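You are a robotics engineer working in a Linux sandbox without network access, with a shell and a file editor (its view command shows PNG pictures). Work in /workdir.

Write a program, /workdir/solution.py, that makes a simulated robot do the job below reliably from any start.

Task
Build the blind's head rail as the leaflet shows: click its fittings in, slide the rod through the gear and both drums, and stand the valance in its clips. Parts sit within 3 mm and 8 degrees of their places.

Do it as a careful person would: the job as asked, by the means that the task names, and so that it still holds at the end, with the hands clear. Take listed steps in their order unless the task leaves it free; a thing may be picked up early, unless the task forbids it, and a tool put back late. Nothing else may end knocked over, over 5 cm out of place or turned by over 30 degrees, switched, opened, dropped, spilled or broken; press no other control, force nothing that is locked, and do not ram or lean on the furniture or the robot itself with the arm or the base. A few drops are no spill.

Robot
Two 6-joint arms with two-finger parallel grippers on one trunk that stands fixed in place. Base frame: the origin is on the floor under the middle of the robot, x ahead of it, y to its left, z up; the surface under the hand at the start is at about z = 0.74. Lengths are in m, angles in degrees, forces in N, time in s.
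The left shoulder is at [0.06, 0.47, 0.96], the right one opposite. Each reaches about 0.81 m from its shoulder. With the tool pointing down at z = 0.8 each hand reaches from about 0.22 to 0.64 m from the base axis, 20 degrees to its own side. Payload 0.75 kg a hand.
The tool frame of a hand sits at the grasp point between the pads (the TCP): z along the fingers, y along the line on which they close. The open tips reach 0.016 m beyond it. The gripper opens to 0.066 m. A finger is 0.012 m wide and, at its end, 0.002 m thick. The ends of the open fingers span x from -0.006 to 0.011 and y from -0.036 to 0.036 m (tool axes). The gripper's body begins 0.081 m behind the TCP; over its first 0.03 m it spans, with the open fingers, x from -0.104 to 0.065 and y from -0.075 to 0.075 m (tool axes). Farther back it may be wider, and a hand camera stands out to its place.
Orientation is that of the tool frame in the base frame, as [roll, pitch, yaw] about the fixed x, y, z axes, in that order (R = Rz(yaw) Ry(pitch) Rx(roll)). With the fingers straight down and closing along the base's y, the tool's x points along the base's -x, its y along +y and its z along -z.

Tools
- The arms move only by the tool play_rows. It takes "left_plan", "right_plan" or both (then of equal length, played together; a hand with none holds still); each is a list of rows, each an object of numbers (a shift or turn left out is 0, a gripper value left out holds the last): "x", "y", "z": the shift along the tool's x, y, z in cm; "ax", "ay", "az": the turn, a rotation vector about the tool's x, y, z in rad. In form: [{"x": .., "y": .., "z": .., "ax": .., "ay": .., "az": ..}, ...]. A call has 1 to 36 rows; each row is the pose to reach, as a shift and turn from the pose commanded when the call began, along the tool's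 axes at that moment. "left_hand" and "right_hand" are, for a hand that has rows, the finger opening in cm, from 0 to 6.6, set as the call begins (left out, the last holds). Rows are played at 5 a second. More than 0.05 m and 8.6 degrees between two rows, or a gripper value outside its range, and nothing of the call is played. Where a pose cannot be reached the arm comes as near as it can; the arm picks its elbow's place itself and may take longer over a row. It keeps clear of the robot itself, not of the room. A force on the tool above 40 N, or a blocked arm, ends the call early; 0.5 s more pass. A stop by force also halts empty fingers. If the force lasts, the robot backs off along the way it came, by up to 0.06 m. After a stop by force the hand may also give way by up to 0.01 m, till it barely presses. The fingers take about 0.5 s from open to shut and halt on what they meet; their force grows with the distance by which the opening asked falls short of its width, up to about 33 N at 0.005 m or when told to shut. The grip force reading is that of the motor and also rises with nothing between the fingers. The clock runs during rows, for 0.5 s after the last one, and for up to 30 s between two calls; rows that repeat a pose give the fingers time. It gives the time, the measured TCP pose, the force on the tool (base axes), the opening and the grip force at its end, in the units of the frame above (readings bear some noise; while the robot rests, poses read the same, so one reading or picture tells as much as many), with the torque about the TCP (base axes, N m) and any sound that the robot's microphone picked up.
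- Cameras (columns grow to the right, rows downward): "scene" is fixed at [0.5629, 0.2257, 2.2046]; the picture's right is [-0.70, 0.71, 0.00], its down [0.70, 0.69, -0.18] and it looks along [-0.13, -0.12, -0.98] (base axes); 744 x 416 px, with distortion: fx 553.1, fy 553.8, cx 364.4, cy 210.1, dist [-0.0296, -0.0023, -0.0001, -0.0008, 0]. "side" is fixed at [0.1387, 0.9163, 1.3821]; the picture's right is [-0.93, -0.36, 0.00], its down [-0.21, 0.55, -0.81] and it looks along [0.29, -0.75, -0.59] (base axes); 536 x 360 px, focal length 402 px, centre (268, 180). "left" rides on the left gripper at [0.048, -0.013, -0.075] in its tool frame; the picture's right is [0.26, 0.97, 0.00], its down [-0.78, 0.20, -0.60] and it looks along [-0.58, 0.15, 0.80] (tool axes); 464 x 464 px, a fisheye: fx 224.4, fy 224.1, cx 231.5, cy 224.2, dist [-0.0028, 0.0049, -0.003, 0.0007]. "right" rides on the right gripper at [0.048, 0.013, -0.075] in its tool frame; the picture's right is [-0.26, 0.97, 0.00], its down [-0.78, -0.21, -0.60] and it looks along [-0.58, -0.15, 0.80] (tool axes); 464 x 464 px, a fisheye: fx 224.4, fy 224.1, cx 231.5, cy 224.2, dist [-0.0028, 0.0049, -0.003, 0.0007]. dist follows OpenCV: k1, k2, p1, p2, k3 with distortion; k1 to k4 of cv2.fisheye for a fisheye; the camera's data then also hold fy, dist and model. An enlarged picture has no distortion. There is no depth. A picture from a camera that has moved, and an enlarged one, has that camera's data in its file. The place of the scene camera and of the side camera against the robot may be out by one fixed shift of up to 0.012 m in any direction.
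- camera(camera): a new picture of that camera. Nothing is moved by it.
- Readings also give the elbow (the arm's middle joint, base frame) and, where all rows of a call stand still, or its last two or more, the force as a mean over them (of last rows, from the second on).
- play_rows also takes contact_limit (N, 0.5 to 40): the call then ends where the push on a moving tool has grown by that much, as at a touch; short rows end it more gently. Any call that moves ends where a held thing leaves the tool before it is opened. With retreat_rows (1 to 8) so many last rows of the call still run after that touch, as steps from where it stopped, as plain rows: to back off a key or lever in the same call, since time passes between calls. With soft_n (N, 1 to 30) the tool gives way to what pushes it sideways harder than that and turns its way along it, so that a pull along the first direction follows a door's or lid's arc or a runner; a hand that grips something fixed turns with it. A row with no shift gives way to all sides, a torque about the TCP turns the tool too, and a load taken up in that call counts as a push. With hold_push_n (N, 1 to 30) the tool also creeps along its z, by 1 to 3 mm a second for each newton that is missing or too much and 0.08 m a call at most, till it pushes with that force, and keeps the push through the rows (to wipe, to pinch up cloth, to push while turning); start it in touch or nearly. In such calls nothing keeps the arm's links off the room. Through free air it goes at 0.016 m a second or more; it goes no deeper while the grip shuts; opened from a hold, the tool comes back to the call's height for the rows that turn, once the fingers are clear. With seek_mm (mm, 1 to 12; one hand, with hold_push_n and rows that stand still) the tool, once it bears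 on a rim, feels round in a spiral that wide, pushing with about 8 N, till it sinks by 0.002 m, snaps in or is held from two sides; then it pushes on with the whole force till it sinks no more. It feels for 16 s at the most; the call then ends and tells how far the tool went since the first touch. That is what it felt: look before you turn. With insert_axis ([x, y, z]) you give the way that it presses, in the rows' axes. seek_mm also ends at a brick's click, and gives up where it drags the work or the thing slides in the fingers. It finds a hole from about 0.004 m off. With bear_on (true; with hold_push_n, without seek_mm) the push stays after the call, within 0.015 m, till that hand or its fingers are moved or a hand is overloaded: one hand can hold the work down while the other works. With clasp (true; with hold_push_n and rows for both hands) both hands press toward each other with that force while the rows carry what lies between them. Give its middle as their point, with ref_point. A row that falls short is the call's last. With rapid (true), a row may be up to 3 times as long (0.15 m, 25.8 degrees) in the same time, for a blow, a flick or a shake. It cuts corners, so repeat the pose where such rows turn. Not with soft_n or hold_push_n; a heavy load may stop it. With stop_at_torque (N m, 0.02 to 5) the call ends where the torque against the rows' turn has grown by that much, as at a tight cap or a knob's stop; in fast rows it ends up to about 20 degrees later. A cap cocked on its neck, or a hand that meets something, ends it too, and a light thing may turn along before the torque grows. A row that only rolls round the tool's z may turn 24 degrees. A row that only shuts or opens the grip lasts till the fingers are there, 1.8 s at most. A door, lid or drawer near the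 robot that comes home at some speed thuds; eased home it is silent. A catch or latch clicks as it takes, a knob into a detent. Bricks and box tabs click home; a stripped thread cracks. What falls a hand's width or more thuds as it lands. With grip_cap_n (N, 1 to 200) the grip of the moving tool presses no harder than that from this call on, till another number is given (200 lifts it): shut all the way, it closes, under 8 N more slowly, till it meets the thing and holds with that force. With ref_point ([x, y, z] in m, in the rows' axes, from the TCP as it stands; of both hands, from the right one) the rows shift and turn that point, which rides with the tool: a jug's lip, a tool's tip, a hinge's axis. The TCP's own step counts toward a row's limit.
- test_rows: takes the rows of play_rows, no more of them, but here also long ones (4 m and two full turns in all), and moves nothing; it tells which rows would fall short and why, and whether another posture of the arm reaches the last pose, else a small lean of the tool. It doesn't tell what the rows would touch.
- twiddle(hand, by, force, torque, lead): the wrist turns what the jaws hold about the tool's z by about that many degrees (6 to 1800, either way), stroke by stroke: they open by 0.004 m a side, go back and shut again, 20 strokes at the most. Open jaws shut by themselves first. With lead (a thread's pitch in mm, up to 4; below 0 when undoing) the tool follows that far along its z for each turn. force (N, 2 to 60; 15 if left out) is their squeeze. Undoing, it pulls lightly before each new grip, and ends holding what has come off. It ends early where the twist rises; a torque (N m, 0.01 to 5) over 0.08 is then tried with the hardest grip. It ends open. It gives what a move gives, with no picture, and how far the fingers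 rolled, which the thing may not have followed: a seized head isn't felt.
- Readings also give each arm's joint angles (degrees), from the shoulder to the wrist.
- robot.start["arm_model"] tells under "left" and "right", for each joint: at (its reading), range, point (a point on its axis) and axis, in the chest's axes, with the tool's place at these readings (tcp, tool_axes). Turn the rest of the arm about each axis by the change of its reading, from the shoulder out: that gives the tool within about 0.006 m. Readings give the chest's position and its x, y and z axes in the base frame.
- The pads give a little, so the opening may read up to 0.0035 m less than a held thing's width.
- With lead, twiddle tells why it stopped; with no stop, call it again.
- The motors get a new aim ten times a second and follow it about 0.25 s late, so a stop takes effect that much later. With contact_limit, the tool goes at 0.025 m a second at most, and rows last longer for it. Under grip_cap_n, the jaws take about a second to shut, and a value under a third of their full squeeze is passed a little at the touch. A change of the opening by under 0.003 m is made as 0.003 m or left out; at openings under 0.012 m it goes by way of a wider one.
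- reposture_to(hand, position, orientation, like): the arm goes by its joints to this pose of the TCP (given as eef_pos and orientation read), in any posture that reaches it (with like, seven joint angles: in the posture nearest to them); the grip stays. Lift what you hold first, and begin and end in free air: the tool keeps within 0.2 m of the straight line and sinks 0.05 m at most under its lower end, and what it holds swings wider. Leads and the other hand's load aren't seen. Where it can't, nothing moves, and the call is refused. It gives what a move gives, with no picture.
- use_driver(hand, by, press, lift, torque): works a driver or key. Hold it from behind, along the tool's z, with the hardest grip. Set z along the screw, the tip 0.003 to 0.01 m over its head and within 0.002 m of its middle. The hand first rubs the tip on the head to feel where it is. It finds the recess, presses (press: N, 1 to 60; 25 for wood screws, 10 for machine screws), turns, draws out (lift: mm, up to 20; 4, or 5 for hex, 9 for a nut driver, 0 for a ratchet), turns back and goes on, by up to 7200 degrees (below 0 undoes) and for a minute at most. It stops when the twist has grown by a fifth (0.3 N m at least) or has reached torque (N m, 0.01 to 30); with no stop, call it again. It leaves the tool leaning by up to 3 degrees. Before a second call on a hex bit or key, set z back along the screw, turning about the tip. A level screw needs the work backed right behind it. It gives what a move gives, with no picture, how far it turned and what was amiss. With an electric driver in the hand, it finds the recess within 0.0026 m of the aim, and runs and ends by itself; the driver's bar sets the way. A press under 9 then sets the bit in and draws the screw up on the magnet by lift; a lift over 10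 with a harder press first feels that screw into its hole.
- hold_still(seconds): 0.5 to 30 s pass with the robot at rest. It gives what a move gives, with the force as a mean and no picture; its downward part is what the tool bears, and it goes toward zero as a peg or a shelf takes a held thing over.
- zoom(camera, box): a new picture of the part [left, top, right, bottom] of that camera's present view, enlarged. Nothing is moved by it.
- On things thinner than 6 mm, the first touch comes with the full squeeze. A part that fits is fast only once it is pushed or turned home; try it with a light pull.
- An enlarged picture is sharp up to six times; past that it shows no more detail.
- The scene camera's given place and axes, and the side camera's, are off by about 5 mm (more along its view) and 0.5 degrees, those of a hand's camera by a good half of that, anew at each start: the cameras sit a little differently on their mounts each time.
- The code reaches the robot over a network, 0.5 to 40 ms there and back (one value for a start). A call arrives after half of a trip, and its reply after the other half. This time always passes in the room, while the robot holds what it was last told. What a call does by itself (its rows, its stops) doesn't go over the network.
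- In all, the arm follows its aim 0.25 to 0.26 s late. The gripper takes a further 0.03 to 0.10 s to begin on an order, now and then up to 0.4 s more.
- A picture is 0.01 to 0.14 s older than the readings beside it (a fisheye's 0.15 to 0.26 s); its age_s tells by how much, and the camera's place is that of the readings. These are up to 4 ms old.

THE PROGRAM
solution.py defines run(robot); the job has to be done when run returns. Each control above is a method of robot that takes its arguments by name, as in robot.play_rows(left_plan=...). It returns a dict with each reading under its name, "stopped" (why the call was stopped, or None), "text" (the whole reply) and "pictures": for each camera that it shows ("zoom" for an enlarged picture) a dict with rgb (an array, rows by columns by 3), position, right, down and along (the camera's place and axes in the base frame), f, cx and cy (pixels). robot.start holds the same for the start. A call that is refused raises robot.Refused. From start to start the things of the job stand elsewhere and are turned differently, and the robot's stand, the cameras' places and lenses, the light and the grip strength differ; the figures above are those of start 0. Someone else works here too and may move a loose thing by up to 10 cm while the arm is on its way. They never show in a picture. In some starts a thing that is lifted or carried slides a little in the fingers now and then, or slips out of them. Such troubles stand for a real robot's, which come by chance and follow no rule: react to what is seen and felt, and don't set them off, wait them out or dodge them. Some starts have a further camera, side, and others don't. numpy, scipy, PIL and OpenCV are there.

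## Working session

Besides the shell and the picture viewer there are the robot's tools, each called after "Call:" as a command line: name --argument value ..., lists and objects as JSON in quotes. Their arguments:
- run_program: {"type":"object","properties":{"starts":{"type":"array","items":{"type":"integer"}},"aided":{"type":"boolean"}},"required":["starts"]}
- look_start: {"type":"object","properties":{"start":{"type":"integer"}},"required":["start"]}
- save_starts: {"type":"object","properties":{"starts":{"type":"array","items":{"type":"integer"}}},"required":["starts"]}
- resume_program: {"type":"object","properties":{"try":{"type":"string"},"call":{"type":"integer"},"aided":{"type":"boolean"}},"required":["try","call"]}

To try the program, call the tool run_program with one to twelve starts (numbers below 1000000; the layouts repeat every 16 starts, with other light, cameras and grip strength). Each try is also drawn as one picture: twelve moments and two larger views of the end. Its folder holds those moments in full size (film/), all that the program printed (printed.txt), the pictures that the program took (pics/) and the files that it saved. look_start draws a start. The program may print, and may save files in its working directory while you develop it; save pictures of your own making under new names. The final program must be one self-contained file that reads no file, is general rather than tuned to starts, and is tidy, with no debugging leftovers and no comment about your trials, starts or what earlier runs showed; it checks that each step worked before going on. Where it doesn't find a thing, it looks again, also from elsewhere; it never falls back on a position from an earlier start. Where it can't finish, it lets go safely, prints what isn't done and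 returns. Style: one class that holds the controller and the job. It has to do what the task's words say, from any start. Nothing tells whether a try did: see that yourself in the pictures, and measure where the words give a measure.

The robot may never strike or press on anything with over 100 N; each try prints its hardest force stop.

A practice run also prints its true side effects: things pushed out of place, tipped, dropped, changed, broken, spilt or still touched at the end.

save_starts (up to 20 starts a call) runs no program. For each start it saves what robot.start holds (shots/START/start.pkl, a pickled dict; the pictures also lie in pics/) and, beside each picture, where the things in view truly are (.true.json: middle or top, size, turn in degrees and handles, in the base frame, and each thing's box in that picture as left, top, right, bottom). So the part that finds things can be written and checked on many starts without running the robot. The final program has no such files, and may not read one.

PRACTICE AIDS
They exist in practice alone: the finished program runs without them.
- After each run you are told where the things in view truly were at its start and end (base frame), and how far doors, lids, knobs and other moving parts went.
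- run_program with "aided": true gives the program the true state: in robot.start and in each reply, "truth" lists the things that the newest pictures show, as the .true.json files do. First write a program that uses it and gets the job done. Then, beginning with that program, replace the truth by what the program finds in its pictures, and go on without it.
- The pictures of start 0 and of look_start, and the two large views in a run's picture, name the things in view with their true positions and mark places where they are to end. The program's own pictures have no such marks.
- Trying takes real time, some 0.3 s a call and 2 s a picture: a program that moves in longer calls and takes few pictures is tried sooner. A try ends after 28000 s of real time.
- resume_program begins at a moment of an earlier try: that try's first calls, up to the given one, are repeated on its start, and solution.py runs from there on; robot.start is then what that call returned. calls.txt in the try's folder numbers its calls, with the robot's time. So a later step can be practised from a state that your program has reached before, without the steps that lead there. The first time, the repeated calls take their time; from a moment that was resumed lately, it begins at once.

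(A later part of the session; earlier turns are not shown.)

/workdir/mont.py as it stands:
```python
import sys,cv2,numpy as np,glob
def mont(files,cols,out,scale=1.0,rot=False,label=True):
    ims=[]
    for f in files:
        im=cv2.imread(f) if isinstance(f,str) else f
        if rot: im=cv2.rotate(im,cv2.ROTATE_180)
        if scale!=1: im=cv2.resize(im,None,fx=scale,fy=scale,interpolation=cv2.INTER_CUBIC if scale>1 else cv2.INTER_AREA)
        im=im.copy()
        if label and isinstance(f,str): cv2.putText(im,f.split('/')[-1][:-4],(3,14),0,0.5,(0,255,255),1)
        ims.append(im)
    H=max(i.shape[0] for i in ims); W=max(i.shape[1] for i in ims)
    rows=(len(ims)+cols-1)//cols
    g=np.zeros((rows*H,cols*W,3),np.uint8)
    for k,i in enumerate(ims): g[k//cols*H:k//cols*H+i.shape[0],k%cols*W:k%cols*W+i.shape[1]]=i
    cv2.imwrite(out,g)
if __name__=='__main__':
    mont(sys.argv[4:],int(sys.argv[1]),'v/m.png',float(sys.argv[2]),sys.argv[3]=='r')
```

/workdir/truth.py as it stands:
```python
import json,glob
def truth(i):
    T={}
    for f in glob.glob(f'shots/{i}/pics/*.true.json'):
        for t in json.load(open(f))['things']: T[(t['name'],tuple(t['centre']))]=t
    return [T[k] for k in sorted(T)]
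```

```bash
cd /workdir; ls; ls src runs; wc -l src/*; cat mk.py dev.py
```

```text
cal.py
cal2.py
dev.py
e1.py
e2.py
e3.py
e4.py
e5.py
e6.py
e7.py
e8.py
finger.pkl
kin.pkl
lib0.py
mk.py
models.py
mont.py
old_chain.py
pics
plot.py
railviews.pkl
rect.py
runs
shots
solution.py
src
start0
stitch.py
t1.py
t2.py
t3.py
t4.py
t5.py
t6.py
truth.py
v
x1.py
x2.py
x3.py
x4.py
x5.py
runs:
002_start0
003_start4
004_start4
005_start4
006_start0
007_start0
008_start1
008_start4
008_start9
009_start0
010_start0
010_start1
010_start20
010_start3
010_start9
011_start0
012_start0
012_start1
012_start3
013_start0
013_start2
014_start0
015_start0
016_start16
016_start17
016_start18
016_start19
016_start20
016_start21
016_start22
016_start23

src:
a_geom.py
b_fit.py
c_arm.py
d_shapes.py
m_class.py
  197 src/a_geom.py
  219 src/b_fit.py
   76 src/c_arm.py
    4 src/d_shapes.py
   89 src/m_class.py
  585 total
import sys,glob
def source(extra=()): return ''.join(open(f).read() for f in sorted(glob.glob('/workdir/src/[a-y]_*.py')))+''.join('\n\n'+open(f).read() for f in extra)
if __name__=='__main__': open('/workdir/solution.py','w').write(source(sys.argv[1:]))
import os
os.environ.setdefault('OMP_NUM_THREADS','1'); os.environ.setdefault('OPENBLAS_NUM_THREADS','1')
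import glob,json,pickle,sys,time
import mk
open('/tmp/all.py','w').write(mk.source())
exec(compile(mk.source(),'/tmp/all.py','exec'))
from mont import mont
from truth import truth
np.set_printoptions(precision=2,suppress=True,linewidth=200)
def load(f):
    p=json.load(open(f[:-4]+'.json')); p={k:(np.array(v) if isinstance(v,list) else v) for k,v in p.items()}; p['rgb']=cv2.imread(f)[...,::-1].copy(); p['file']=f; return p
def overlay(pic,items,count=None,scale=2,gamma=0.75,crop=None,fit=None):
    im=(255*(pic['rgb'][...,::-1]/255.)**gamma).astype(np.uint8); im=cv2.resize(im,None,fx=scale,fy=scale,interpolation=cv2.INTER_CUBIC)
    cols=[(0,255,0),(0,0,255),(255,0,255),(0,255,255),(255,255,0)]; allp=[]
    for k in range(count or len(items)):
        e=edge_samples(pic,items,k,2.5,1500)
        px=(project(pic,apply(items[k][1],e.points))+0.5)*scale-0.5; allp.append(px)
        for u,v in px: cv2.circle(im,(int(u*16),int(v*16)),8,cols[k%5],-1,cv2.LINE_AA,4)
    if crop and len(allp[0]):
        c=(allp[0].min(0)+allp[0].max(0))/2; im=cv2.getRectSubPix(im,(crop,crop),(float(round(c[0])),float(round(c[1]))))
    return im
def spread6(t,r): return np.diag([t*MM]*3+[r*DEG]*3)
```

```bash
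cd /workdir; cat src/a_geom.py src/b_fit.py
```

```text
import math
from types import SimpleNamespace as Record

import cv2
import numpy as np
from scipy.spatial import ConvexHull
from scipy.spatial.transform import Rotation

MM = 0.001
DEG = math.pi / 180
X, Y, Z = np.eye(3)


# ---------------------------------------------------------------- rigid poses

def unit(v):
    return v / (np.linalg.norm(v, axis=-1, keepdims=True) + 1e-12)


def rotation(vector):
    return cv2.Rodrigues(np.asarray(vector, float))[0]


def rotvec(matrix):
    sine = 0.5 * np.array([matrix[2, 1] - matrix[1, 2], matrix[0, 2] - matrix[2, 0], matrix[1, 0] - matrix[0, 1]])
    size, cosine = math.sqrt(sine @ sine), 0.5 * (matrix[0, 0] + matrix[1, 1] + matrix[2, 2] - 1)
    if cosine < -0.9:
        return Rotation.from_matrix(matrix[:3, :3]).as_rotvec()
    return sine * (math.atan2(size, cosine) / size) if size > 1e-12 else sine


def pose(position=(0, 0, 0), axes=None):
    out = np.eye(4)
    out[:3, 3] = position
    if axes is not None:
        out[:3, :3] = axes
    return out


def shift(x=0.0, y=0.0, z=0.0):
    """A shift given in mm."""
    return pose((x * MM, y * MM, z * MM))


def turn(axis, degrees):
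    return pose(axes=rotation(axis * degrees * DEG))


def inverse(frame):
    return pose(-frame[:3, :3].T @ frame[:3, 3], frame[:3, :3].T)


def apply(frame, points):
    return np.asarray(points) @ frame[:3, :3].T + frame[:3, 3]


def nudge(frame, step):
    """The frame shifted by step[:3] and turned about its own origin by step[3:], both in the outer axes."""
    return pose(frame[:3, 3] + step[:3], rotation(step[3:]) @ frame[:3, :3])


def gap(goal, frame):
    """The step that nudges the frame onto the goal."""
    return np.concatenate([goal[:3, 3] - frame[:3, 3], rotvec(goal[:3, :3] @ frame[:3, :3].T)])


def cross_matrix(v):
    return np.array([[0, -v[2], v[1]], [v[2], 0, -v[0]], [-v[1], v[0], 0]])


# ---------------------------------------------------------------- solids made of convex pieces (corners in mm)

def box(xs, ys, zs):
    return np.array([(x, y, z) for x in xs for y in ys for z in zs], float)


def prism(span, outline):
    """An outline in (y, z), drawn out along x."""
    return np.array([(x, y, z) for x in span for y, z in outline], float)


def barrel(profile, y=0.0, z=0.0, sides=24):
    """A round piece along x, from a list of (x, radius)."""
    angles = np.arange(sides) * 2 * math.pi / sides
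    return np.array([(x, y + r * math.sin(a), z + r * math.cos(a)) for x, r in profile for a in angles])


def mirrored(piece, x=1, y=1):
    return piece * np.array([x, y, 1.0])


def piece_depths(body, points):
    """For each point and piece, how far the point lies outside the piece (below zero: inside)."""
    return np.maximum.reduceat(points @ body.planes[:, :3].T + body.planes[:, 3], body.starts, axis=1)


def solid(pieces, fillet=0.0, spacing=1.0):
    """A body with the planes of its pieces and with samples along the edges that a camera can show."""
    planes, starts, edges, corners = [], [], [], []
    for piece in pieces:
        piece = np.asarray(piece, float) * MM
        hull = ConvexHull(piece)
        starts.append(len(planes))
        for plane in hull.equations:
            if all(plane[:3] @ other[:3] < 1 - 1e-7 for other in planes[starts[-1]:]):
                planes.append(plane)
        for face, others in enumerate(hull.neighbors):
            for k, other in enumerate(others):
                first, second = hull.equations[face, :3], hull.equations[other, :3]
                if other > face and first @ second < 1 - 1e-7:
                    edges.append((np.delete(hull.simplices[face], k) + len(corners), first, second))
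        corners.extend(piece)
    corners = np.array(corners)
    rows = []
    for (a, b), first, second in edges:
        count = max(1, int(np.linalg.norm(corners[b] - corners[a]) / (spacing * MM)))
        rows += [(a, b, (k + 0.5) / count, *first, *second) for k in range(count)]
    rows = np.array(rows)
    body = Record(planes=np.array(planes), starts=np.array(starts), corners=corners, spacing=spacing * MM)
    ends, part = rows[:, :2].astype(int), rows[:, 2:3]
    points = corners[ends[:, 0]] * (1 - part) + corners[ends[:, 1]] * part
    along, first, second = unit(corners[ends[:, 1]] - corners[ends[:, 0]]), rows[:, 3:6], rows[:, 6:9]
    across = np.cross(along, first)
    filled = sum(piece_depths(body, points + 0.1 * MM * (math.cos(a) * first + math.sin(a) * across)).min(1) < 0
                 for a in (np.arange(16) + 0.5) * math.pi / 8)
    sharp = (first * second).sum(1) < 0.9
    keep = np.where(sharp, (filled != 8) & (filled < 15), filled <= 8)
    body.points, body.along, body.first, body.second = points[keep], along[keep], first[keep], second[keep]
    body.ends, body.part = ends[keep], part[keep]
    body.sharp, body.hollow = sharp[keep], filled[keep] > 8
    body.fillet = np.where(body.sharp & ~body.hollow, fillet * MM, 0.0)[:, None]
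    body.rank = (np.arange(keep.sum()) * 0.6180339887) % 1
    body.low, body.high = corners.min(0), corners.max(0)
    body.centre, body.radius = (body.low + body.high) / 2, np.linalg.norm(body.high - body.low) / 2
    return body


def blocked(body, eye, points):
    """Which sight lines from the eye to the points (both in the body's frame) pass through the body."""
    out = np.zeros(len(points), bool)
    rays = points - eye
    with np.errstate(divide='ignore', invalid='ignore'):
        a, b = (body.low - eye) / rays, (body.high - eye) / rays
        near = np.maximum(np.minimum(a, b).max(1), 0) < np.minimum(np.maximum(a, b).min(1), 1)
        if near.any():
            slope = rays[near].astype(np.float32) @ body.planes[:, :3].T.astype(np.float32) + np.float32(1e-12)
            cut = -(body.planes[:, :3] @ eye + body.planes[:, 3]).astype(np.float32) / slope
            enter = np.maximum.reduceat(np.where(slope < 0, cut, 0), body.starts, axis=1)
            leave = np.minimum.reduceat(np.where(slope > 0, cut, 1), body.starts, axis=1)
            out[near] = (np.maximum(enter, 0) < np.minimum(leave, 1)).any(1)
    return out


# ---------------------------------------------------------------- cameras

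def camera_pose(picture):
    axes = np.array([picture['right'], picture['down'], picture['along']], float).T
    u, _, vt = np.linalg.svd(axes)
    return pose(picture['position'], u @ vt)


def project(picture, points):
    """Pixels of points that are given in the camera's frame."""
    x, y, z = points[..., 0], points[..., 1], points[..., 2]
    model, k = picture.get('model'), picture.get('dist')
    if model == 'fisheye':
        r = np.hypot(x, y) + 1e-12
        angle = np.arctan2(r, z)
        a2 = angle * angle
        scale = angle * (1 + a2 * (k[0] + a2 * (k[1] + a2 * (k[2] + a2 * k[3])))) / r
        x, y = x * scale, y * scale
    else:
        z = np.maximum(z, 1e-4)
        x, y = x / z, y / z
        if k is not None:
            r2 = np.minimum(x * x + y * y, 2.0)
            gain = 1 + r2 * (k[0] + r2 * (k[1] + r2 * k[4]))
            x, y = (x * gain + 2 * k[2] * x * y + k[3] * (r2 + 2 * x * x),
                    y * gain + k[2] * (r2 + 2 * y * y) + 2 * k[3] * x * y)
    return np.stack([picture['f'] * x + picture['cx'] - 0.5,
                     picture.get('fy', picture['f']) * y + picture['cy'] - 0.5], -1)


def in_picture(picture, points, pixels, margin=4):
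    height, width = picture['rgb'].shape[:2]
    inside = ((pixels[..., 0] > margin) & (pixels[..., 0] < width - 1 - margin) & (pixels[..., 1] > margin)
              & (pixels[..., 1] < height - 1 - margin) & (points[..., 2] > 0.01))
    if picture.get('model') == 'fisheye':
        inside &= np.hypot(pixels[..., 0] - picture['cx'], pixels[..., 1] - picture['cy']) < 1.04 * picture['f']
    return inside


def sample(image, pixels):
    pixels = np.asarray(pixels, np.float32)
    flat = pixels.reshape(-1, 1, 2) if pixels.ndim == 2 else pixels
    out = cv2.remap(image, flat[..., 0], flat[..., 1], cv2.INTER_LINEAR, borderMode=cv2.BORDER_REPLICATE)
    return out[:, 0] if pixels.ndim == 2 else out


# ---------------------------------------------------------------- fitting the edges of solids to a picture

def prepare(picture):
    """Adds the smoothed picture and its colour gradients, scaled so that 1 is a faint edge."""
    if 'slopes' not in picture:
        raw = np.asarray(picture['rgb'], np.float32)
        smooth = cv2.GaussianBlur(raw, (0, 0), 0.8)
        slopes = [cv2.Sobel(smooth, cv2.CV_32F, 1 - k, k, scale=0.125) for k in (0, 1)]
        size = np.sqrt((slopes[0] ** 2 + slopes[1] ** 2).mean(2))
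        noise = float(np.percentile(size[::3, ::3], 35))
        picture.update(smooth=smooth, slopes=slopes,
                       faint=0.4 + 2.0 * noise + 0.012 * cv2.blur(smooth.mean(2), (5, 5)))
    return picture


def edge_samples(picture, items, index, step=3.0, most=500):
    """The visible edge samples of one of the items, a list of (body, its pose in the camera's frame)."""
    body, frame = items[index][:2]
    eye = inverse(frame)[:3, 3]
    sight = eye - body.points
    first, second = (sight * body.first).sum(1), (sight * body.second).sum(1)
    distance = np.linalg.norm(sight, axis=1)
    outline = first * second < 0
    density = body.spacing * picture['f'] / distance / step
    chosen = np.flatnonzero((outline | (body.sharp & (first > 0))) & (body.rank < density))
    seen = apply(frame, body.points[chosen])
    chosen = chosen[in_picture(picture, seen, project(picture, seen))]
    if len(chosen) > 2 * most:
        chosen = chosen[body.rank[chosen] < np.minimum(density[chosen], 1) * 2 * most / len(chosen)]
    sight, n1, n2 = unit(sight[chosen]), body.first[chosen], body.second[chosen]
    outward = unit(np.cross(body.along[chosen], sight))
    outward *= np.sign((outward * (n1 + n2)).sum(1, keepdims=True) + 1e-12)
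    probes = apply(frame, body.points[chosen] + 0.3 * MM * sight + 0.05 * MM * unit(n1 + n2))
    clear = np.ones(len(chosen), bool)
    for other, place, *_ in items:
        back = inverse(place)
        clear[clear] = ~blocked(other, back[:3, 3], apply(back, probes[clear]))
    clear &= np.linalg.norm(np.cross(body.along[chosen], sight), axis=1) > 0.3
    bulge = np.where(outline[chosen, None], outward, unit(n1 + n2))
    core = (n1 + n2) / np.maximum(1 + (n1 * n2).sum(1, keepdims=True), 0.5)
    points = body.points[chosen] + body.fillet[chosen] * (bulge - core)
    weight = np.where(body.hollow[chosen], 0.4, np.where(outline[chosen], 1.0, 0.6))
    chosen = chosen[clear]
    return Record(index=chosen, points=points[clear], along=body.along[chosen], outward=outward[clear],
                  weight=weight[clear], outline=outline[chosen] & ~body.hollow[chosen])


def edge_geometry(picture, frame, edges):
    """Pixels, outward normals in the picture, and how a nudge of the pose moves each sample along its normal."""
    points = apply(frame, edges.points)
    pixels = project(picture, points)
    rates = np.stack([project(picture, points + 1e-6 * axis) - pixels for axis in (X, Y, Z)], -1) * 1e6
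    tangent = unit(np.einsum('nij,nj->ni', rates, edges.along @ frame[:3, :3].T))
    normal = np.stack([-tangent[:, 1], tangent[:, 0]], -1)
    pull = np.einsum('ni,nij->nj', normal, rates)
    sign = np.sign((pull * (edges.outward @ frame[:3, :3].T)).sum(1, keepdims=True) + 1e-12)
    pull *= sign
    return pixels, normal * sign, np.hstack([pull, np.cross(points - frame[:3, 3], pull)])


def edge_profiles(picture, pixels, normal, reach):
    """How clearly the picture shows an edge of each sample's direction, pixel by pixel along its normal."""
    offsets = np.arange(-reach, reach + 1, dtype=np.float32)
    spots = pixels[:, None] + offsets[None, :, None] * normal[:, None]
    gx, gy = (sample(slope, spots) for slope in picture['slopes'])
    nx, ny = normal[:, None, :1].astype(np.float32), normal[:, None, 1:].astype(np.float32)
    across = np.sqrt(((gx * nx + gy * ny) ** 2).mean(2))
    along = np.sqrt(((gy * nx - gx * ny) ** 2).mean(2))
    strength = np.maximum(across - 1.2 * along, 0) / sample(picture['faint'], spots)
    left, middle, right = across[:, :-2], across[:, 1:-1], across[:, 2:]
    peak = (middle >= left) & (middle > right)
    fine = 0.5 * (left - right) / np.minimum(left - 2 * middle + right, -1e-6)
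    quality = strength[:, 1:-1] ** 2 / (1.5 + strength[:, 1:-1] ** 2) * (0.7 + 0.3 * np.tanh(strength[:, 1:-1] / 6))
    return offsets[1:-1] + np.clip(fine, -0.5, 0.5), np.where(peak, quality, 0)


def match_edges(picture, items, frames, samples, reach):
    """For all samples: the candidate edges, and the rates by which the items' nudges move the samples."""
    rows, offsets, qualities = [], [], []
    for k, (frame, edges) in enumerate(zip(frames, samples)):
        if len(edges.points):
            pixels, normal, rates = edge_geometry(picture, frame, edges)
            offset, quality = edge_profiles(picture, pixels, normal, reach)
            row = np.zeros((len(rates), 6 * len(frames)))
            row[:, 6 * k:6 * k + 6] = rates
            rows.append(row)
            offsets.append(offset)
            qualities.append(quality)
    return np.vstack(rows), np.vstack(offsets), np.vstack(qualities)


def best_match(offsets, qualities, moved, width):
    miss = offsets - moved[:, None]
    support = qualities * np.exp(-0.5 * (miss / width) ** 2)
    best = support.argmax(1)[:, None]
    return np.take_along_axis(miss, best, 1)[:, 0], np.take_along_axis(support, best, 1)[:, 0]


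def fit_edges(picture, items, count, spread, search=True, trust=0.05):
    """Fits the first `count` items to the picture; the others only hide things.

    `spread` maps independent unit errors to the items' nudges. The result holds the fitted poses, the
    information that the picture gives on their nudges, and for each item the share of its edges that were found.
    """
    prepare(picture)
    start = [item[1] for item in items[:count]]

    def placed(errors):
        steps = (spread @ errors).reshape(-1, 6)
        return [nudge(frame, step) for frame, step in zip(start, steps)]

    def visible(frames, step, most):
        scene = [(item[0], frame) for item, frame in zip(items, frames)] + list(items[count:])
        return [edge_samples(picture, scene, k, step, most) for k in range(count)]

    def descend(errors, rates, offsets, qualities, weight, widths):
        change = np.zeros(len(errors))
        for width in widths:
            miss, support = best_match(offsets, qualities, rates @ change, width)
            pull = weight * support / (support + 0.25) * trust * 4 / width ** 2
            change += np.linalg.solve(rates.T @ (rates * pull[:, None]) + np.eye(len(errors)),
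                                      rates.T @ (pull * miss) - errors - change)
        miss, support = best_match(offsets, qualities, rates @ change, widths[-1])
        merit = (weight * support).sum() * trust * 4 - 0.5 * (errors + change) @ (errors + change)
        return errors + change, merit

    guesses = [np.zeros(spread.shape[1])]
    samples = visible(start, 5.0, 160)
    if sum(len(edges.points) for edges in samples) < 8:
        return None
    if search:
        guesses += coarse_guesses(picture, start, samples, spread)
    outcomes = []
    for errors in guesses:
        frames = placed(errors)
        if errors.any():
            samples = visible(frames, 5.0, 160)
        if sum(len(edges.points) for edges in samples) >= 8:
            weight = np.concatenate([edges.weight for edges in samples])
            for reach, widths in ((9, (3.0, 2.5, 2.0)), (5, (1.6, 1.2, 1.0))):
                rates, offsets, qualities = match_edges(picture, items, placed(errors), samples, reach)
                errors, merit = descend(errors, rates @ spread, offsets, qualities, weight, widths)
            outcomes.append((merit, errors))
    errors = max(outcomes, key=lambda outcome: outcome[0])[1]
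    samples = visible(placed(errors), 2.5, 450)
    weight = np.concatenate([edges.weight for edges in samples])
    if len(weight) < 8:
        return None
    for widths in ((1.2, 1.0, 0.8), (0.8, 0.7, 0.7)):
        rates, offsets, qualities = match_edges(picture, items, placed(errors), samples, 4)
        before = errors
        errors, _ = descend(errors, rates @ spread, offsets, qualities, weight, widths)
    miss, support = best_match(offsets, qualities, rates @ spread @ (errors - before), 0.8)
    pull = weight * support / (support + 0.25) * trust * 4 / 0.7 ** 2
    owner = np.concatenate([np.full(len(edges.points), k) for k, edges in enumerate(samples)])
    amount = np.bincount(owner, weight, count)
    return Record(frames=placed(errors), errors=errors, information=rates.T @ (rates * pull[:, None]),
                  gradient=rates.T @ (pull * miss), amount=amount, samples=samples, miss=miss, support=support,
                  found=np.bincount(owner, weight * support, count) / np.maximum(amount, 1e-9))


def direction_maps(picture, window, cell):
    """For eight directions: how clearly each cell of the window shows an edge that runs that way."""
    gx, gy = (slope[window] for slope in picture['slopes'])
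    xx, yy, xy = (a[..., 0] * b[..., 0] + a[..., 1] * b[..., 1] + a[..., 2] * b[..., 2]
                  for a, b in ((gx, gx), (gy, gy), (gx, gy)))
    size = np.hypot(xx - yy, 2 * xy) + np.float32(1e-6)
    strength = size / (3 * picture['faint'][window] ** 2)
    quality = strength / (3 + strength) * (0.6 + 0.4 * strength / (40 + strength))
    cosine, sine = (xx - yy) / size, 2 * xy / size
    maps = []
    for k in range(8):
        match = np.maximum(cosine * np.float32(math.cos(k * math.pi / 4)) + sine * np.float32(math.sin(k * math.pi / 4)), 0)
        maps.append(cv2.dilate(quality * match * match, np.ones((cell, cell), np.uint8), anchor=(0, 0))[::cell, ::cell])
    return np.stack(maps, -1)


def coarse_guesses(picture, frames, samples, spread, keep=3):
    """Errors within the spread under which the samples fall near edges of their own direction."""
    pixels, normals, rates = [], [], []
    for k, (frame, edges) in enumerate(zip(frames, samples)):
        if len(edges.points):
            here, normal, _ = edge_geometry(picture, frame, edges)
            steps = [project(picture, apply(nudge(frame, 1e-5 * step), edges.points)) - here for step in np.eye(6)]
            pixels.append(here)
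            normals.append(normal)
            rates.append(np.stack(steps, -1) * 1e5 @ spread[6 * k:6 * k + 6])
    pixels, normals, rates = np.vstack(pixels), np.vstack(normals), np.vstack(rates)
    weight = np.concatenate([edges.weight for edges in samples]).astype(np.float32)
    _, sizes, axes = np.linalg.svd(rates.reshape(-1, rates.shape[2]) / math.sqrt(len(rates)), full_matrices=False)
    axes, sizes = axes[sizes > 0.3], sizes[sizes > 0.3]
    if not len(sizes) or sizes[0] < 0.8:
        return []
    rates = (rates @ axes.T).astype(np.float32)
    reach = min(3.5 * sizes[0] + 6, 120)
    left, top = np.maximum(pixels.min(0) - reach, 0).astype(int)
    right, bottom = (pixels.max(0) + reach).astype(int)
    cell = 2 if sizes[0] > 4 else 1
    maps = direction_maps(picture, (slice(top, bottom), slice(left, right)), cell)
    direction = np.rint(np.arctan2(normals[:, 1], normals[:, 0]) * 8 / math.pi).astype(int)[:, None] % 8
    base = ((pixels - (left, top) + 0.5) / cell).astype(np.float32)
    random = np.random.default_rng(0)
    crowd = random.normal(size=(1500, len(sizes))) * 1.25
    for width in np.geomspace(max(sizes[0] / 3.5, 1.8), 1.3, 4):
        span = 2 * int(0.7 * width / cell + 0.5) + 1
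        field = cv2.GaussianBlur(cv2.dilate(maps, np.ones((span, span), np.uint8)), (0, 0), 0.6 * width / cell)
        field -= 0.5 * cv2.blur(field, (4 * span + 5, 4 * span + 5))
        u, v = (np.clip(base[:, k:k + 1] + rates[:, k] @ (crowd.T / cell).astype(np.float32), 0,
                        field.shape[1 - k] - 1).astype(np.int32) for k in (0, 1))
        merit = weight @ field[v, u, direction] / weight.sum() - 0.002 * (crowd ** 2).sum(1)
        order, leaders = np.argsort(-merit)[:300], []
        while len(order) and len(leaders) < 10:
            leaders.append(crowd[order[0]])
            order = order[np.linalg.norm((crowd[order] - leaders[-1]) * sizes, axis=1) > 1.5 * width]
        scatter = np.minimum(0.8 * width / sizes, 0.8)
        crowd = np.vstack([leaders] + [leader + random.normal(size=(90, len(sizes))) * scatter for leader in leaders])
    return [leader @ axes for leader in leaders[:keep]]
```

```bash
cd /workdir; cat src/c_arm.py src/d_shapes.py src/m_class.py x5.py
```

```text
# ---------------------------------------------------------------- the arms: turning base, shoulder, elbow, ball wrist

USED_JOINTS = [0, 1, 3, 4, 5, 6]
FRICTION = np.array([0.30, 0.58, 0.40, 0.10, 0.10, 0.35]) * DEG     # how far a moving joint trails its aim
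GIVE = np.array([1.33, 0.21, 0.24, 0.90, 0.45, 5.00]) * DEG         # how far a joint yields to 1 N m
DOWN = pose(axes=np.diag([-1.0, 1.0, -1.0]))


def arm_chain(model, chest):
    """An arm's measures, with joint angles that count in the same sense on both sides."""
    points, side = np.array(model['point']), math.copysign(1, model['axis'][0][2])
    signs, upper = np.array([side, 1, 1, side, 1, side]), points[3] - points[1]
    limits = np.array(model['range'])[USED_JOINTS] * signs[:, None] * DEG
    return Record(signs=signs, shoulder=np.asarray(chest) + points[1], upper=np.linalg.norm(upper),
                  fore=np.linalg.norm(points[5] - points[3]), hand=np.linalg.norm(model['tcp'] - points[5]),
                  kink=math.atan2(upper @ np.cross(model['axis'][1], Z), upper[2]) - model['at'][1] * DEG,
                  low=limits.min(1), high=limits.max(1))


def spin_y(angle):
    c, s = math.cos(angle), math.sin(angle)
    return np.array([[c, 0, s], [0, 1, 0], [-s, 0, c]])


def spin_z(angle):
    c, s = math.cos(angle), math.sin(angle)
    return np.array([[c, -s, 0], [s, c, 0], [0, 0, 1]])


def links(chain, q):
    """The tool's pose, and for each joint its axis and a point on it."""
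    base = spin_z(q[0])
    elbow = chain.shoulder + (base @ spin_y(q[1] + chain.kink))[:, 2] * chain.upper
    fore = base @ spin_y(q[1] + q[2])
    wrist = elbow + fore[:, 2] * chain.fore
    rolled = fore @ spin_z(q[3])
    tool = rolled @ spin_y(q[4]) @ spin_z(q[5])
    axes = np.array([Z, base[:, 1], base[:, 1], fore[:, 2], rolled[:, 1], tool[:, 2]])
    points = np.array([chain.shoulder, chain.shoulder, elbow, wrist, wrist, wrist])
    return pose(wrist + tool[:, 2] * chain.hand, tool), axes, points


def forward(chain, q):
    return links(chain, q)[0]


def joint_rates(chain, q, point):
    """How each joint nudges a frame at this point that rides on the tool."""
    _, axes, points = links(chain, q)
    return np.vstack([np.cross(axes, point - points).T, axes.T])


def solve_joints(chain, tool):
    """The joints for a tool pose, elbow up and wrist bent down, limits aside; None if it is out of reach."""
    x, y, z = tool[:3, 3] - tool[:3, 2] * chain.hand - chain.shoulder
    bend = (x * x + y * y + z * z - chain.upper ** 2 - chain.fore ** 2) / (2 * chain.upper * chain.fore)
    if abs(bend) >= 1:
        return None
    bend, swing = math.acos(bend), math.atan2(y, x)
    lean = math.atan2(math.hypot(x, y), z) - math.atan2(math.sin(bend), chain.upper / chain.fore + math.cos(bend))
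    w = (spin_z(swing) @ spin_y(lean + bend)).T @ tool[:3, :3]
    return np.array([swing, lean - chain.kink, bend + chain.kink, math.atan2(w[1, 2], w[0, 2]),
                     math.acos(max(-1.0, min(1.0, w[2, 2]))), math.atan2(w[2, 1], -w[2, 0])])


def sag(chain, q):
    """How far the arm's own weight bends each joint past its aim."""
    tool, axes, points = links(chain, q)
    shoulder, _, elbow, wrist = points[:4]
    hand = wrist + 0.105 * tool[:3, 2] - 0.007 * tool[:3, 0]
    weights = np.array([[0, 0, 0], [5.6, 5.0, 4.9], [0, 5.0, 4.9], [0, 0, 4.9], [0, 0, 4.9], [0, 0, 4.9]])
    centres = np.array([shoulder + 0.67 * (elbow - shoulder), elbow + 0.62 * (wrist - elbow), hand])
    levers = weights @ centres - weights.sum(1, keepdims=True) * points
    return GIVE * (axes[:, 1] * levers[:, 0] - axes[:, 0] * levers[:, 1])


TABLE = 0.74
OPEN = 0.066


class Trouble(Exception):
    """A step has not worked."""


class HeadRailJob:
    """Drives both arms, keeps track of where everything is, and builds the head rail."""

    def __init__(self, robot):
        self.robot = robot
        self.sounds = ''
        self.arms = [Record(name=name, side=side, opening=OPEN, load=np.zeros(6), held=None,
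                            chain=arm_chain(robot.start['arm_model'][name], robot.start['chest position']))
                     for name, side in (('left', 1), ('right', -1))]
        self.start_estimate()
        self.read(robot.start)

    # ------------------------------------------------------------ driving the arms

    def read(self, reply):
        """Takes in a reply's readings; the joint angles are sharpened by the finer reading of the tool's pose."""
        weight = np.array([1 / (0.05 * MM)] * 3 + [1 / (0.04 * DEG)] * 3)
        for arm in self.arms:
            if arm.name + '_eef_pos' in reply:
                axes = Rotation.from_euler('xyz', reply[arm.name + '_orientation'], degrees=True).as_matrix()
                arm.reading = pose(reply[arm.name + '_eef_pos'], axes)
                q = np.array(reply[arm.name + '_joint angles'])[USED_JOINTS] * arm.chain.signs * DEG
                rates = joint_rates(arm.chain, q, arm.reading[:3, 3]) * weight[:, None]
                miss = gap(arm.reading, forward(arm.chain, q)) * weight
                self.note_joints(arm, q + np.linalg.solve(rates.T @ rates + np.eye(6) * weight[3] ** 2, rates.T @ miss))
                arm.width = reply[arm.name + '_grip_width']
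                arm.force = np.array(reply.get(arm.name + '_mean force', reply[arm.name + '_contact_force']))
        self.sounds += ' '.join(line for line in reply['text'].splitlines() if 'sound' in line or 'hear' in line)
        return reply

    def take_over(self, arm):
        """Sets the arm's aim to where it stands, so that the commanded pose is known again."""
        arm.aim = arm.joints - sag(arm.chain, arm.joints)
        arm.command, like = forward(arm.chain, arm.aim), np.zeros(7)
        like[USED_JOINTS] = arm.aim * arm.chain.signs / DEG
        angles = Rotation.from_matrix(arm.command[:3, :3]).as_euler('xyz', degrees=True)
        self.read(self.robot.reposture_to(hand=arm.name, position=arm.command[:3, 3].tolist(),
                                          orientation=angles.tolist(), like=like.tolist()))

    def play(self, arm, aims, opening=None, pace=1.0):
        """Sends the motors through these joint aims. Raises Trouble if the robot stops on the way."""
        steps, aim, command = [], arm.aim, arm.command
        for goal in aims:
            goal = np.clip(goal, arm.chain.low + 0.3 * DEG, arm.chain.high - 0.3 * DEG)
            count = 1
            while True:
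                between = [aim + (goal - aim) * (k + 1) / count for k in range(count)]
                frames = [forward(arm.chain, q) for q in between]
                moves = np.array([gap(b, a) for a, b in zip([command] + frames, frames)])
                excess = max(np.linalg.norm(moves[:, :3], axis=1).max() / 0.04,
                             np.linalg.norm(moves[:, 3:], axis=1).max() / (8 * DEG),
                             np.abs(goal - aim).max() / count / (10 * DEG)) / pace
                if excess <= 1:
                    break
                count = math.ceil(count * excess)
            steps += zip(between, frames)
            aim, command = goal, frames[-1]
        if opening is not None:
            arm.opening = min(max(opening, 0.0), OPEN)
        while steps:
            rows, back = [], inverse(arm.command)
            while steps and len(rows) < 36:
                step = gap(back @ steps[0][1], np.eye(4))
                if np.linalg.norm(step[3:]) > 165 * DEG:
                    break
                rows.append(dict(zip(('x', 'y', 'z', 'ax', 'ay', 'az'), (step * (100, 100, 100, 1, 1, 1)).tolist())))
                arm.aim, arm.command = steps.pop(0)
            order = {arm.name + '_plan': rows}
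            if opening is not None:
                order[arm.name + '_hand'], opening = float(100 * arm.opening), None
            stopped = self.read(self.robot.play_rows(**order))['stopped']
            if stopped:
                self.take_over(arm)
                raise Trouble(f'the {arm.name} arm was stopped: {stopped}')

    def follow(self, arm, path, opening=None, pace=1.0, rest=1):
        """Moves through these joint readings, with each aim set ahead by the joint's friction and sag."""
        aims, before, lead = [], arm.joints, np.zeros(6)
        for q in path:
            lead = np.clip(lead + 8 * (q - before), -FRICTION, FRICTION)
            aims.append(q + lead - sag(arm.chain, q) + GIVE * arm.load)
            before = q
        self.play(arm, aims + aims[-1:] * rest, opening, pace)
import pickle
def slim(r): return {k:v for k,v in r.items() if k not in('pictures','truth')}
class J(HeadRailJob):
    def start_estimate(s): pass
    def note_joints(s,arm,q): arm.joints=q
def run(robot):
    j=J(robot); st=robot.start; out=dict(start=st,tiles=[],views=[],moves=[])
    def fol(arm,path,**k):
        j.follow(arm,path,**k); out['moves'].append((arm.name,path[-1],arm.aim,arm.joints))
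    park=lambda arm:np.array([75*arm.side,-30,115,0,95,0])*DEG
    for arm in j.arms: j.take_over(arm)
    for arm in j.arms:
        up=arm.joints.copy(); up[1]=min(up[1],0); up[2]=95*DEG-up[1]
        fol(arm,[up,park(arm)])
    pic=robot.camera(camera='scene')['pictures']['scene']; out['scene']=pic
    C=camera_pose(pic); H,W=pic['rgb'].shape[:2]
    g=np.array([(x,y,0.75) for x in np.arange(0.17,0.78,0.01) for y in np.arange(-0.42,0.8,0.01)])
    px=project(pic,apply(inverse(C),g)); px=px[(px[:,0]>0)&(px[:,0]<W)&(px[:,1]>0)&(px[:,1]<H)]
    k=(C[2,3]-0.74)/pic['f']/0.0008; w,h=W/k,H/k
    y0,y1=px[:,1].min(),px[:,1].max(); ny=int(np.ceil((y1-y0)/(h-6)))
    for top in np.linspace(max(y0-3,0),min(y1+3,H)-h,ny):
        xs=px[(px[:,1]>=top)&(px[:,1]<=top+h),0]; nx=int(np.ceil((xs.max()-xs.min())/(w-6)))
        for left in np.linspace(max(xs.min()-3,0),min(xs.max()+3,W)-w,nx):
            left=min(max(left,0),W-w)
            out['tiles'].append(robot.zoom(camera='scene',box=[int(left),int(top),int(left+w),int(top+h)])['pictures']['zoom'])
    T={t['name']:t for t in st['truth']}
    if 'head rail' not in T: T={t['name']:t for t in robot.camera(camera='scene')['truth']}
    out['truth']=robot.camera(camera='scene')['truth']
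    rail=pose(T['head rail']['centre'])@turn(Z,T['head rail']['yaw'])
    for arm in j.arms:
        ch=arm.chain
        for along,reach,high,roll,pitch,spin in ((-0.2,0.42,0.24,0,0,0),(0.0,0.52,0.19,-20,-15,-130),(-0.1,0.36,0.17,20,-25,-40),(-0.25,0.5,0.16,15,10,60),(-0.05,0.45,0.18,-15,-20,150)):
            P=apply(rail,[along*arm.side,0,0])-ch.shoulder; az=np.arctan2(P[1],P[0]); r=min(reach,np.hypot(*P[:2]))
            G=pose([ch.shoulder[0]+r*np.cos(az),ch.shoulder[1]+r*np.sin(az),0.74+high])@turn(Z,az/DEG)@turn(Y,pitch)@turn(X,roll)@DOWN@turn(Z,spin)
            q=solve_joints(ch,G); fol(arm,[q],rest=2)
            r=robot.camera(camera=arm.name); j.read(r); out['views'].append((arm.name,arm.joints,arm.reading,r['pictures'][arm.name]))
        if arm.name=='left' and abs(T['head rail']['centre'][0]-0.42)<0.006 and T['head rail']['centre'][1]>0.2:
            R=pose(T['tilt rod']['centre'])@turn(Z,T['tilt rod']['yaw']); P=apply(R,[-0.12,0.02,0])
            for yaw,pitch in ((0,0),(80,-25),(-80,-25),(160,10)):
                A=turn(Z,yaw)@turn(Y,pitch)@DOWN; G=pose(P-A[:3,:3]@np.array([0.02,0,0.1]),A[:3,:3]); q=solve_joints(ch,G)
                fol(arm,[solve_joints(ch,pose(G[:3,3]+[0,0,0.06],G[:3,:3])),q],rest=2)
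                r=robot.camera(camera=arm.name); j.read(r); p=r['pictures'][arm.name]; u=project(p,apply(inverse(camera_pose(p)),P[None]))[0]
                z=robot.zoom(camera='left',box=[int(u[0]-70),int(u[1]-70),int(u[0]+70),int(u[1]+70)])['pictures']['zoom']
                out['views']+=[(arm.name,arm.joints,arm.reading,p),(arm.name,arm.joints,arm.reading,z)]
                fol(arm,[solve_joints(ch,pose(G[:3,3]+[0,0,0.06],G[:3,:3]))])
        fol(arm,[park(arm)])
    pickle.dump(out,open('log.pkl','wb'))
```

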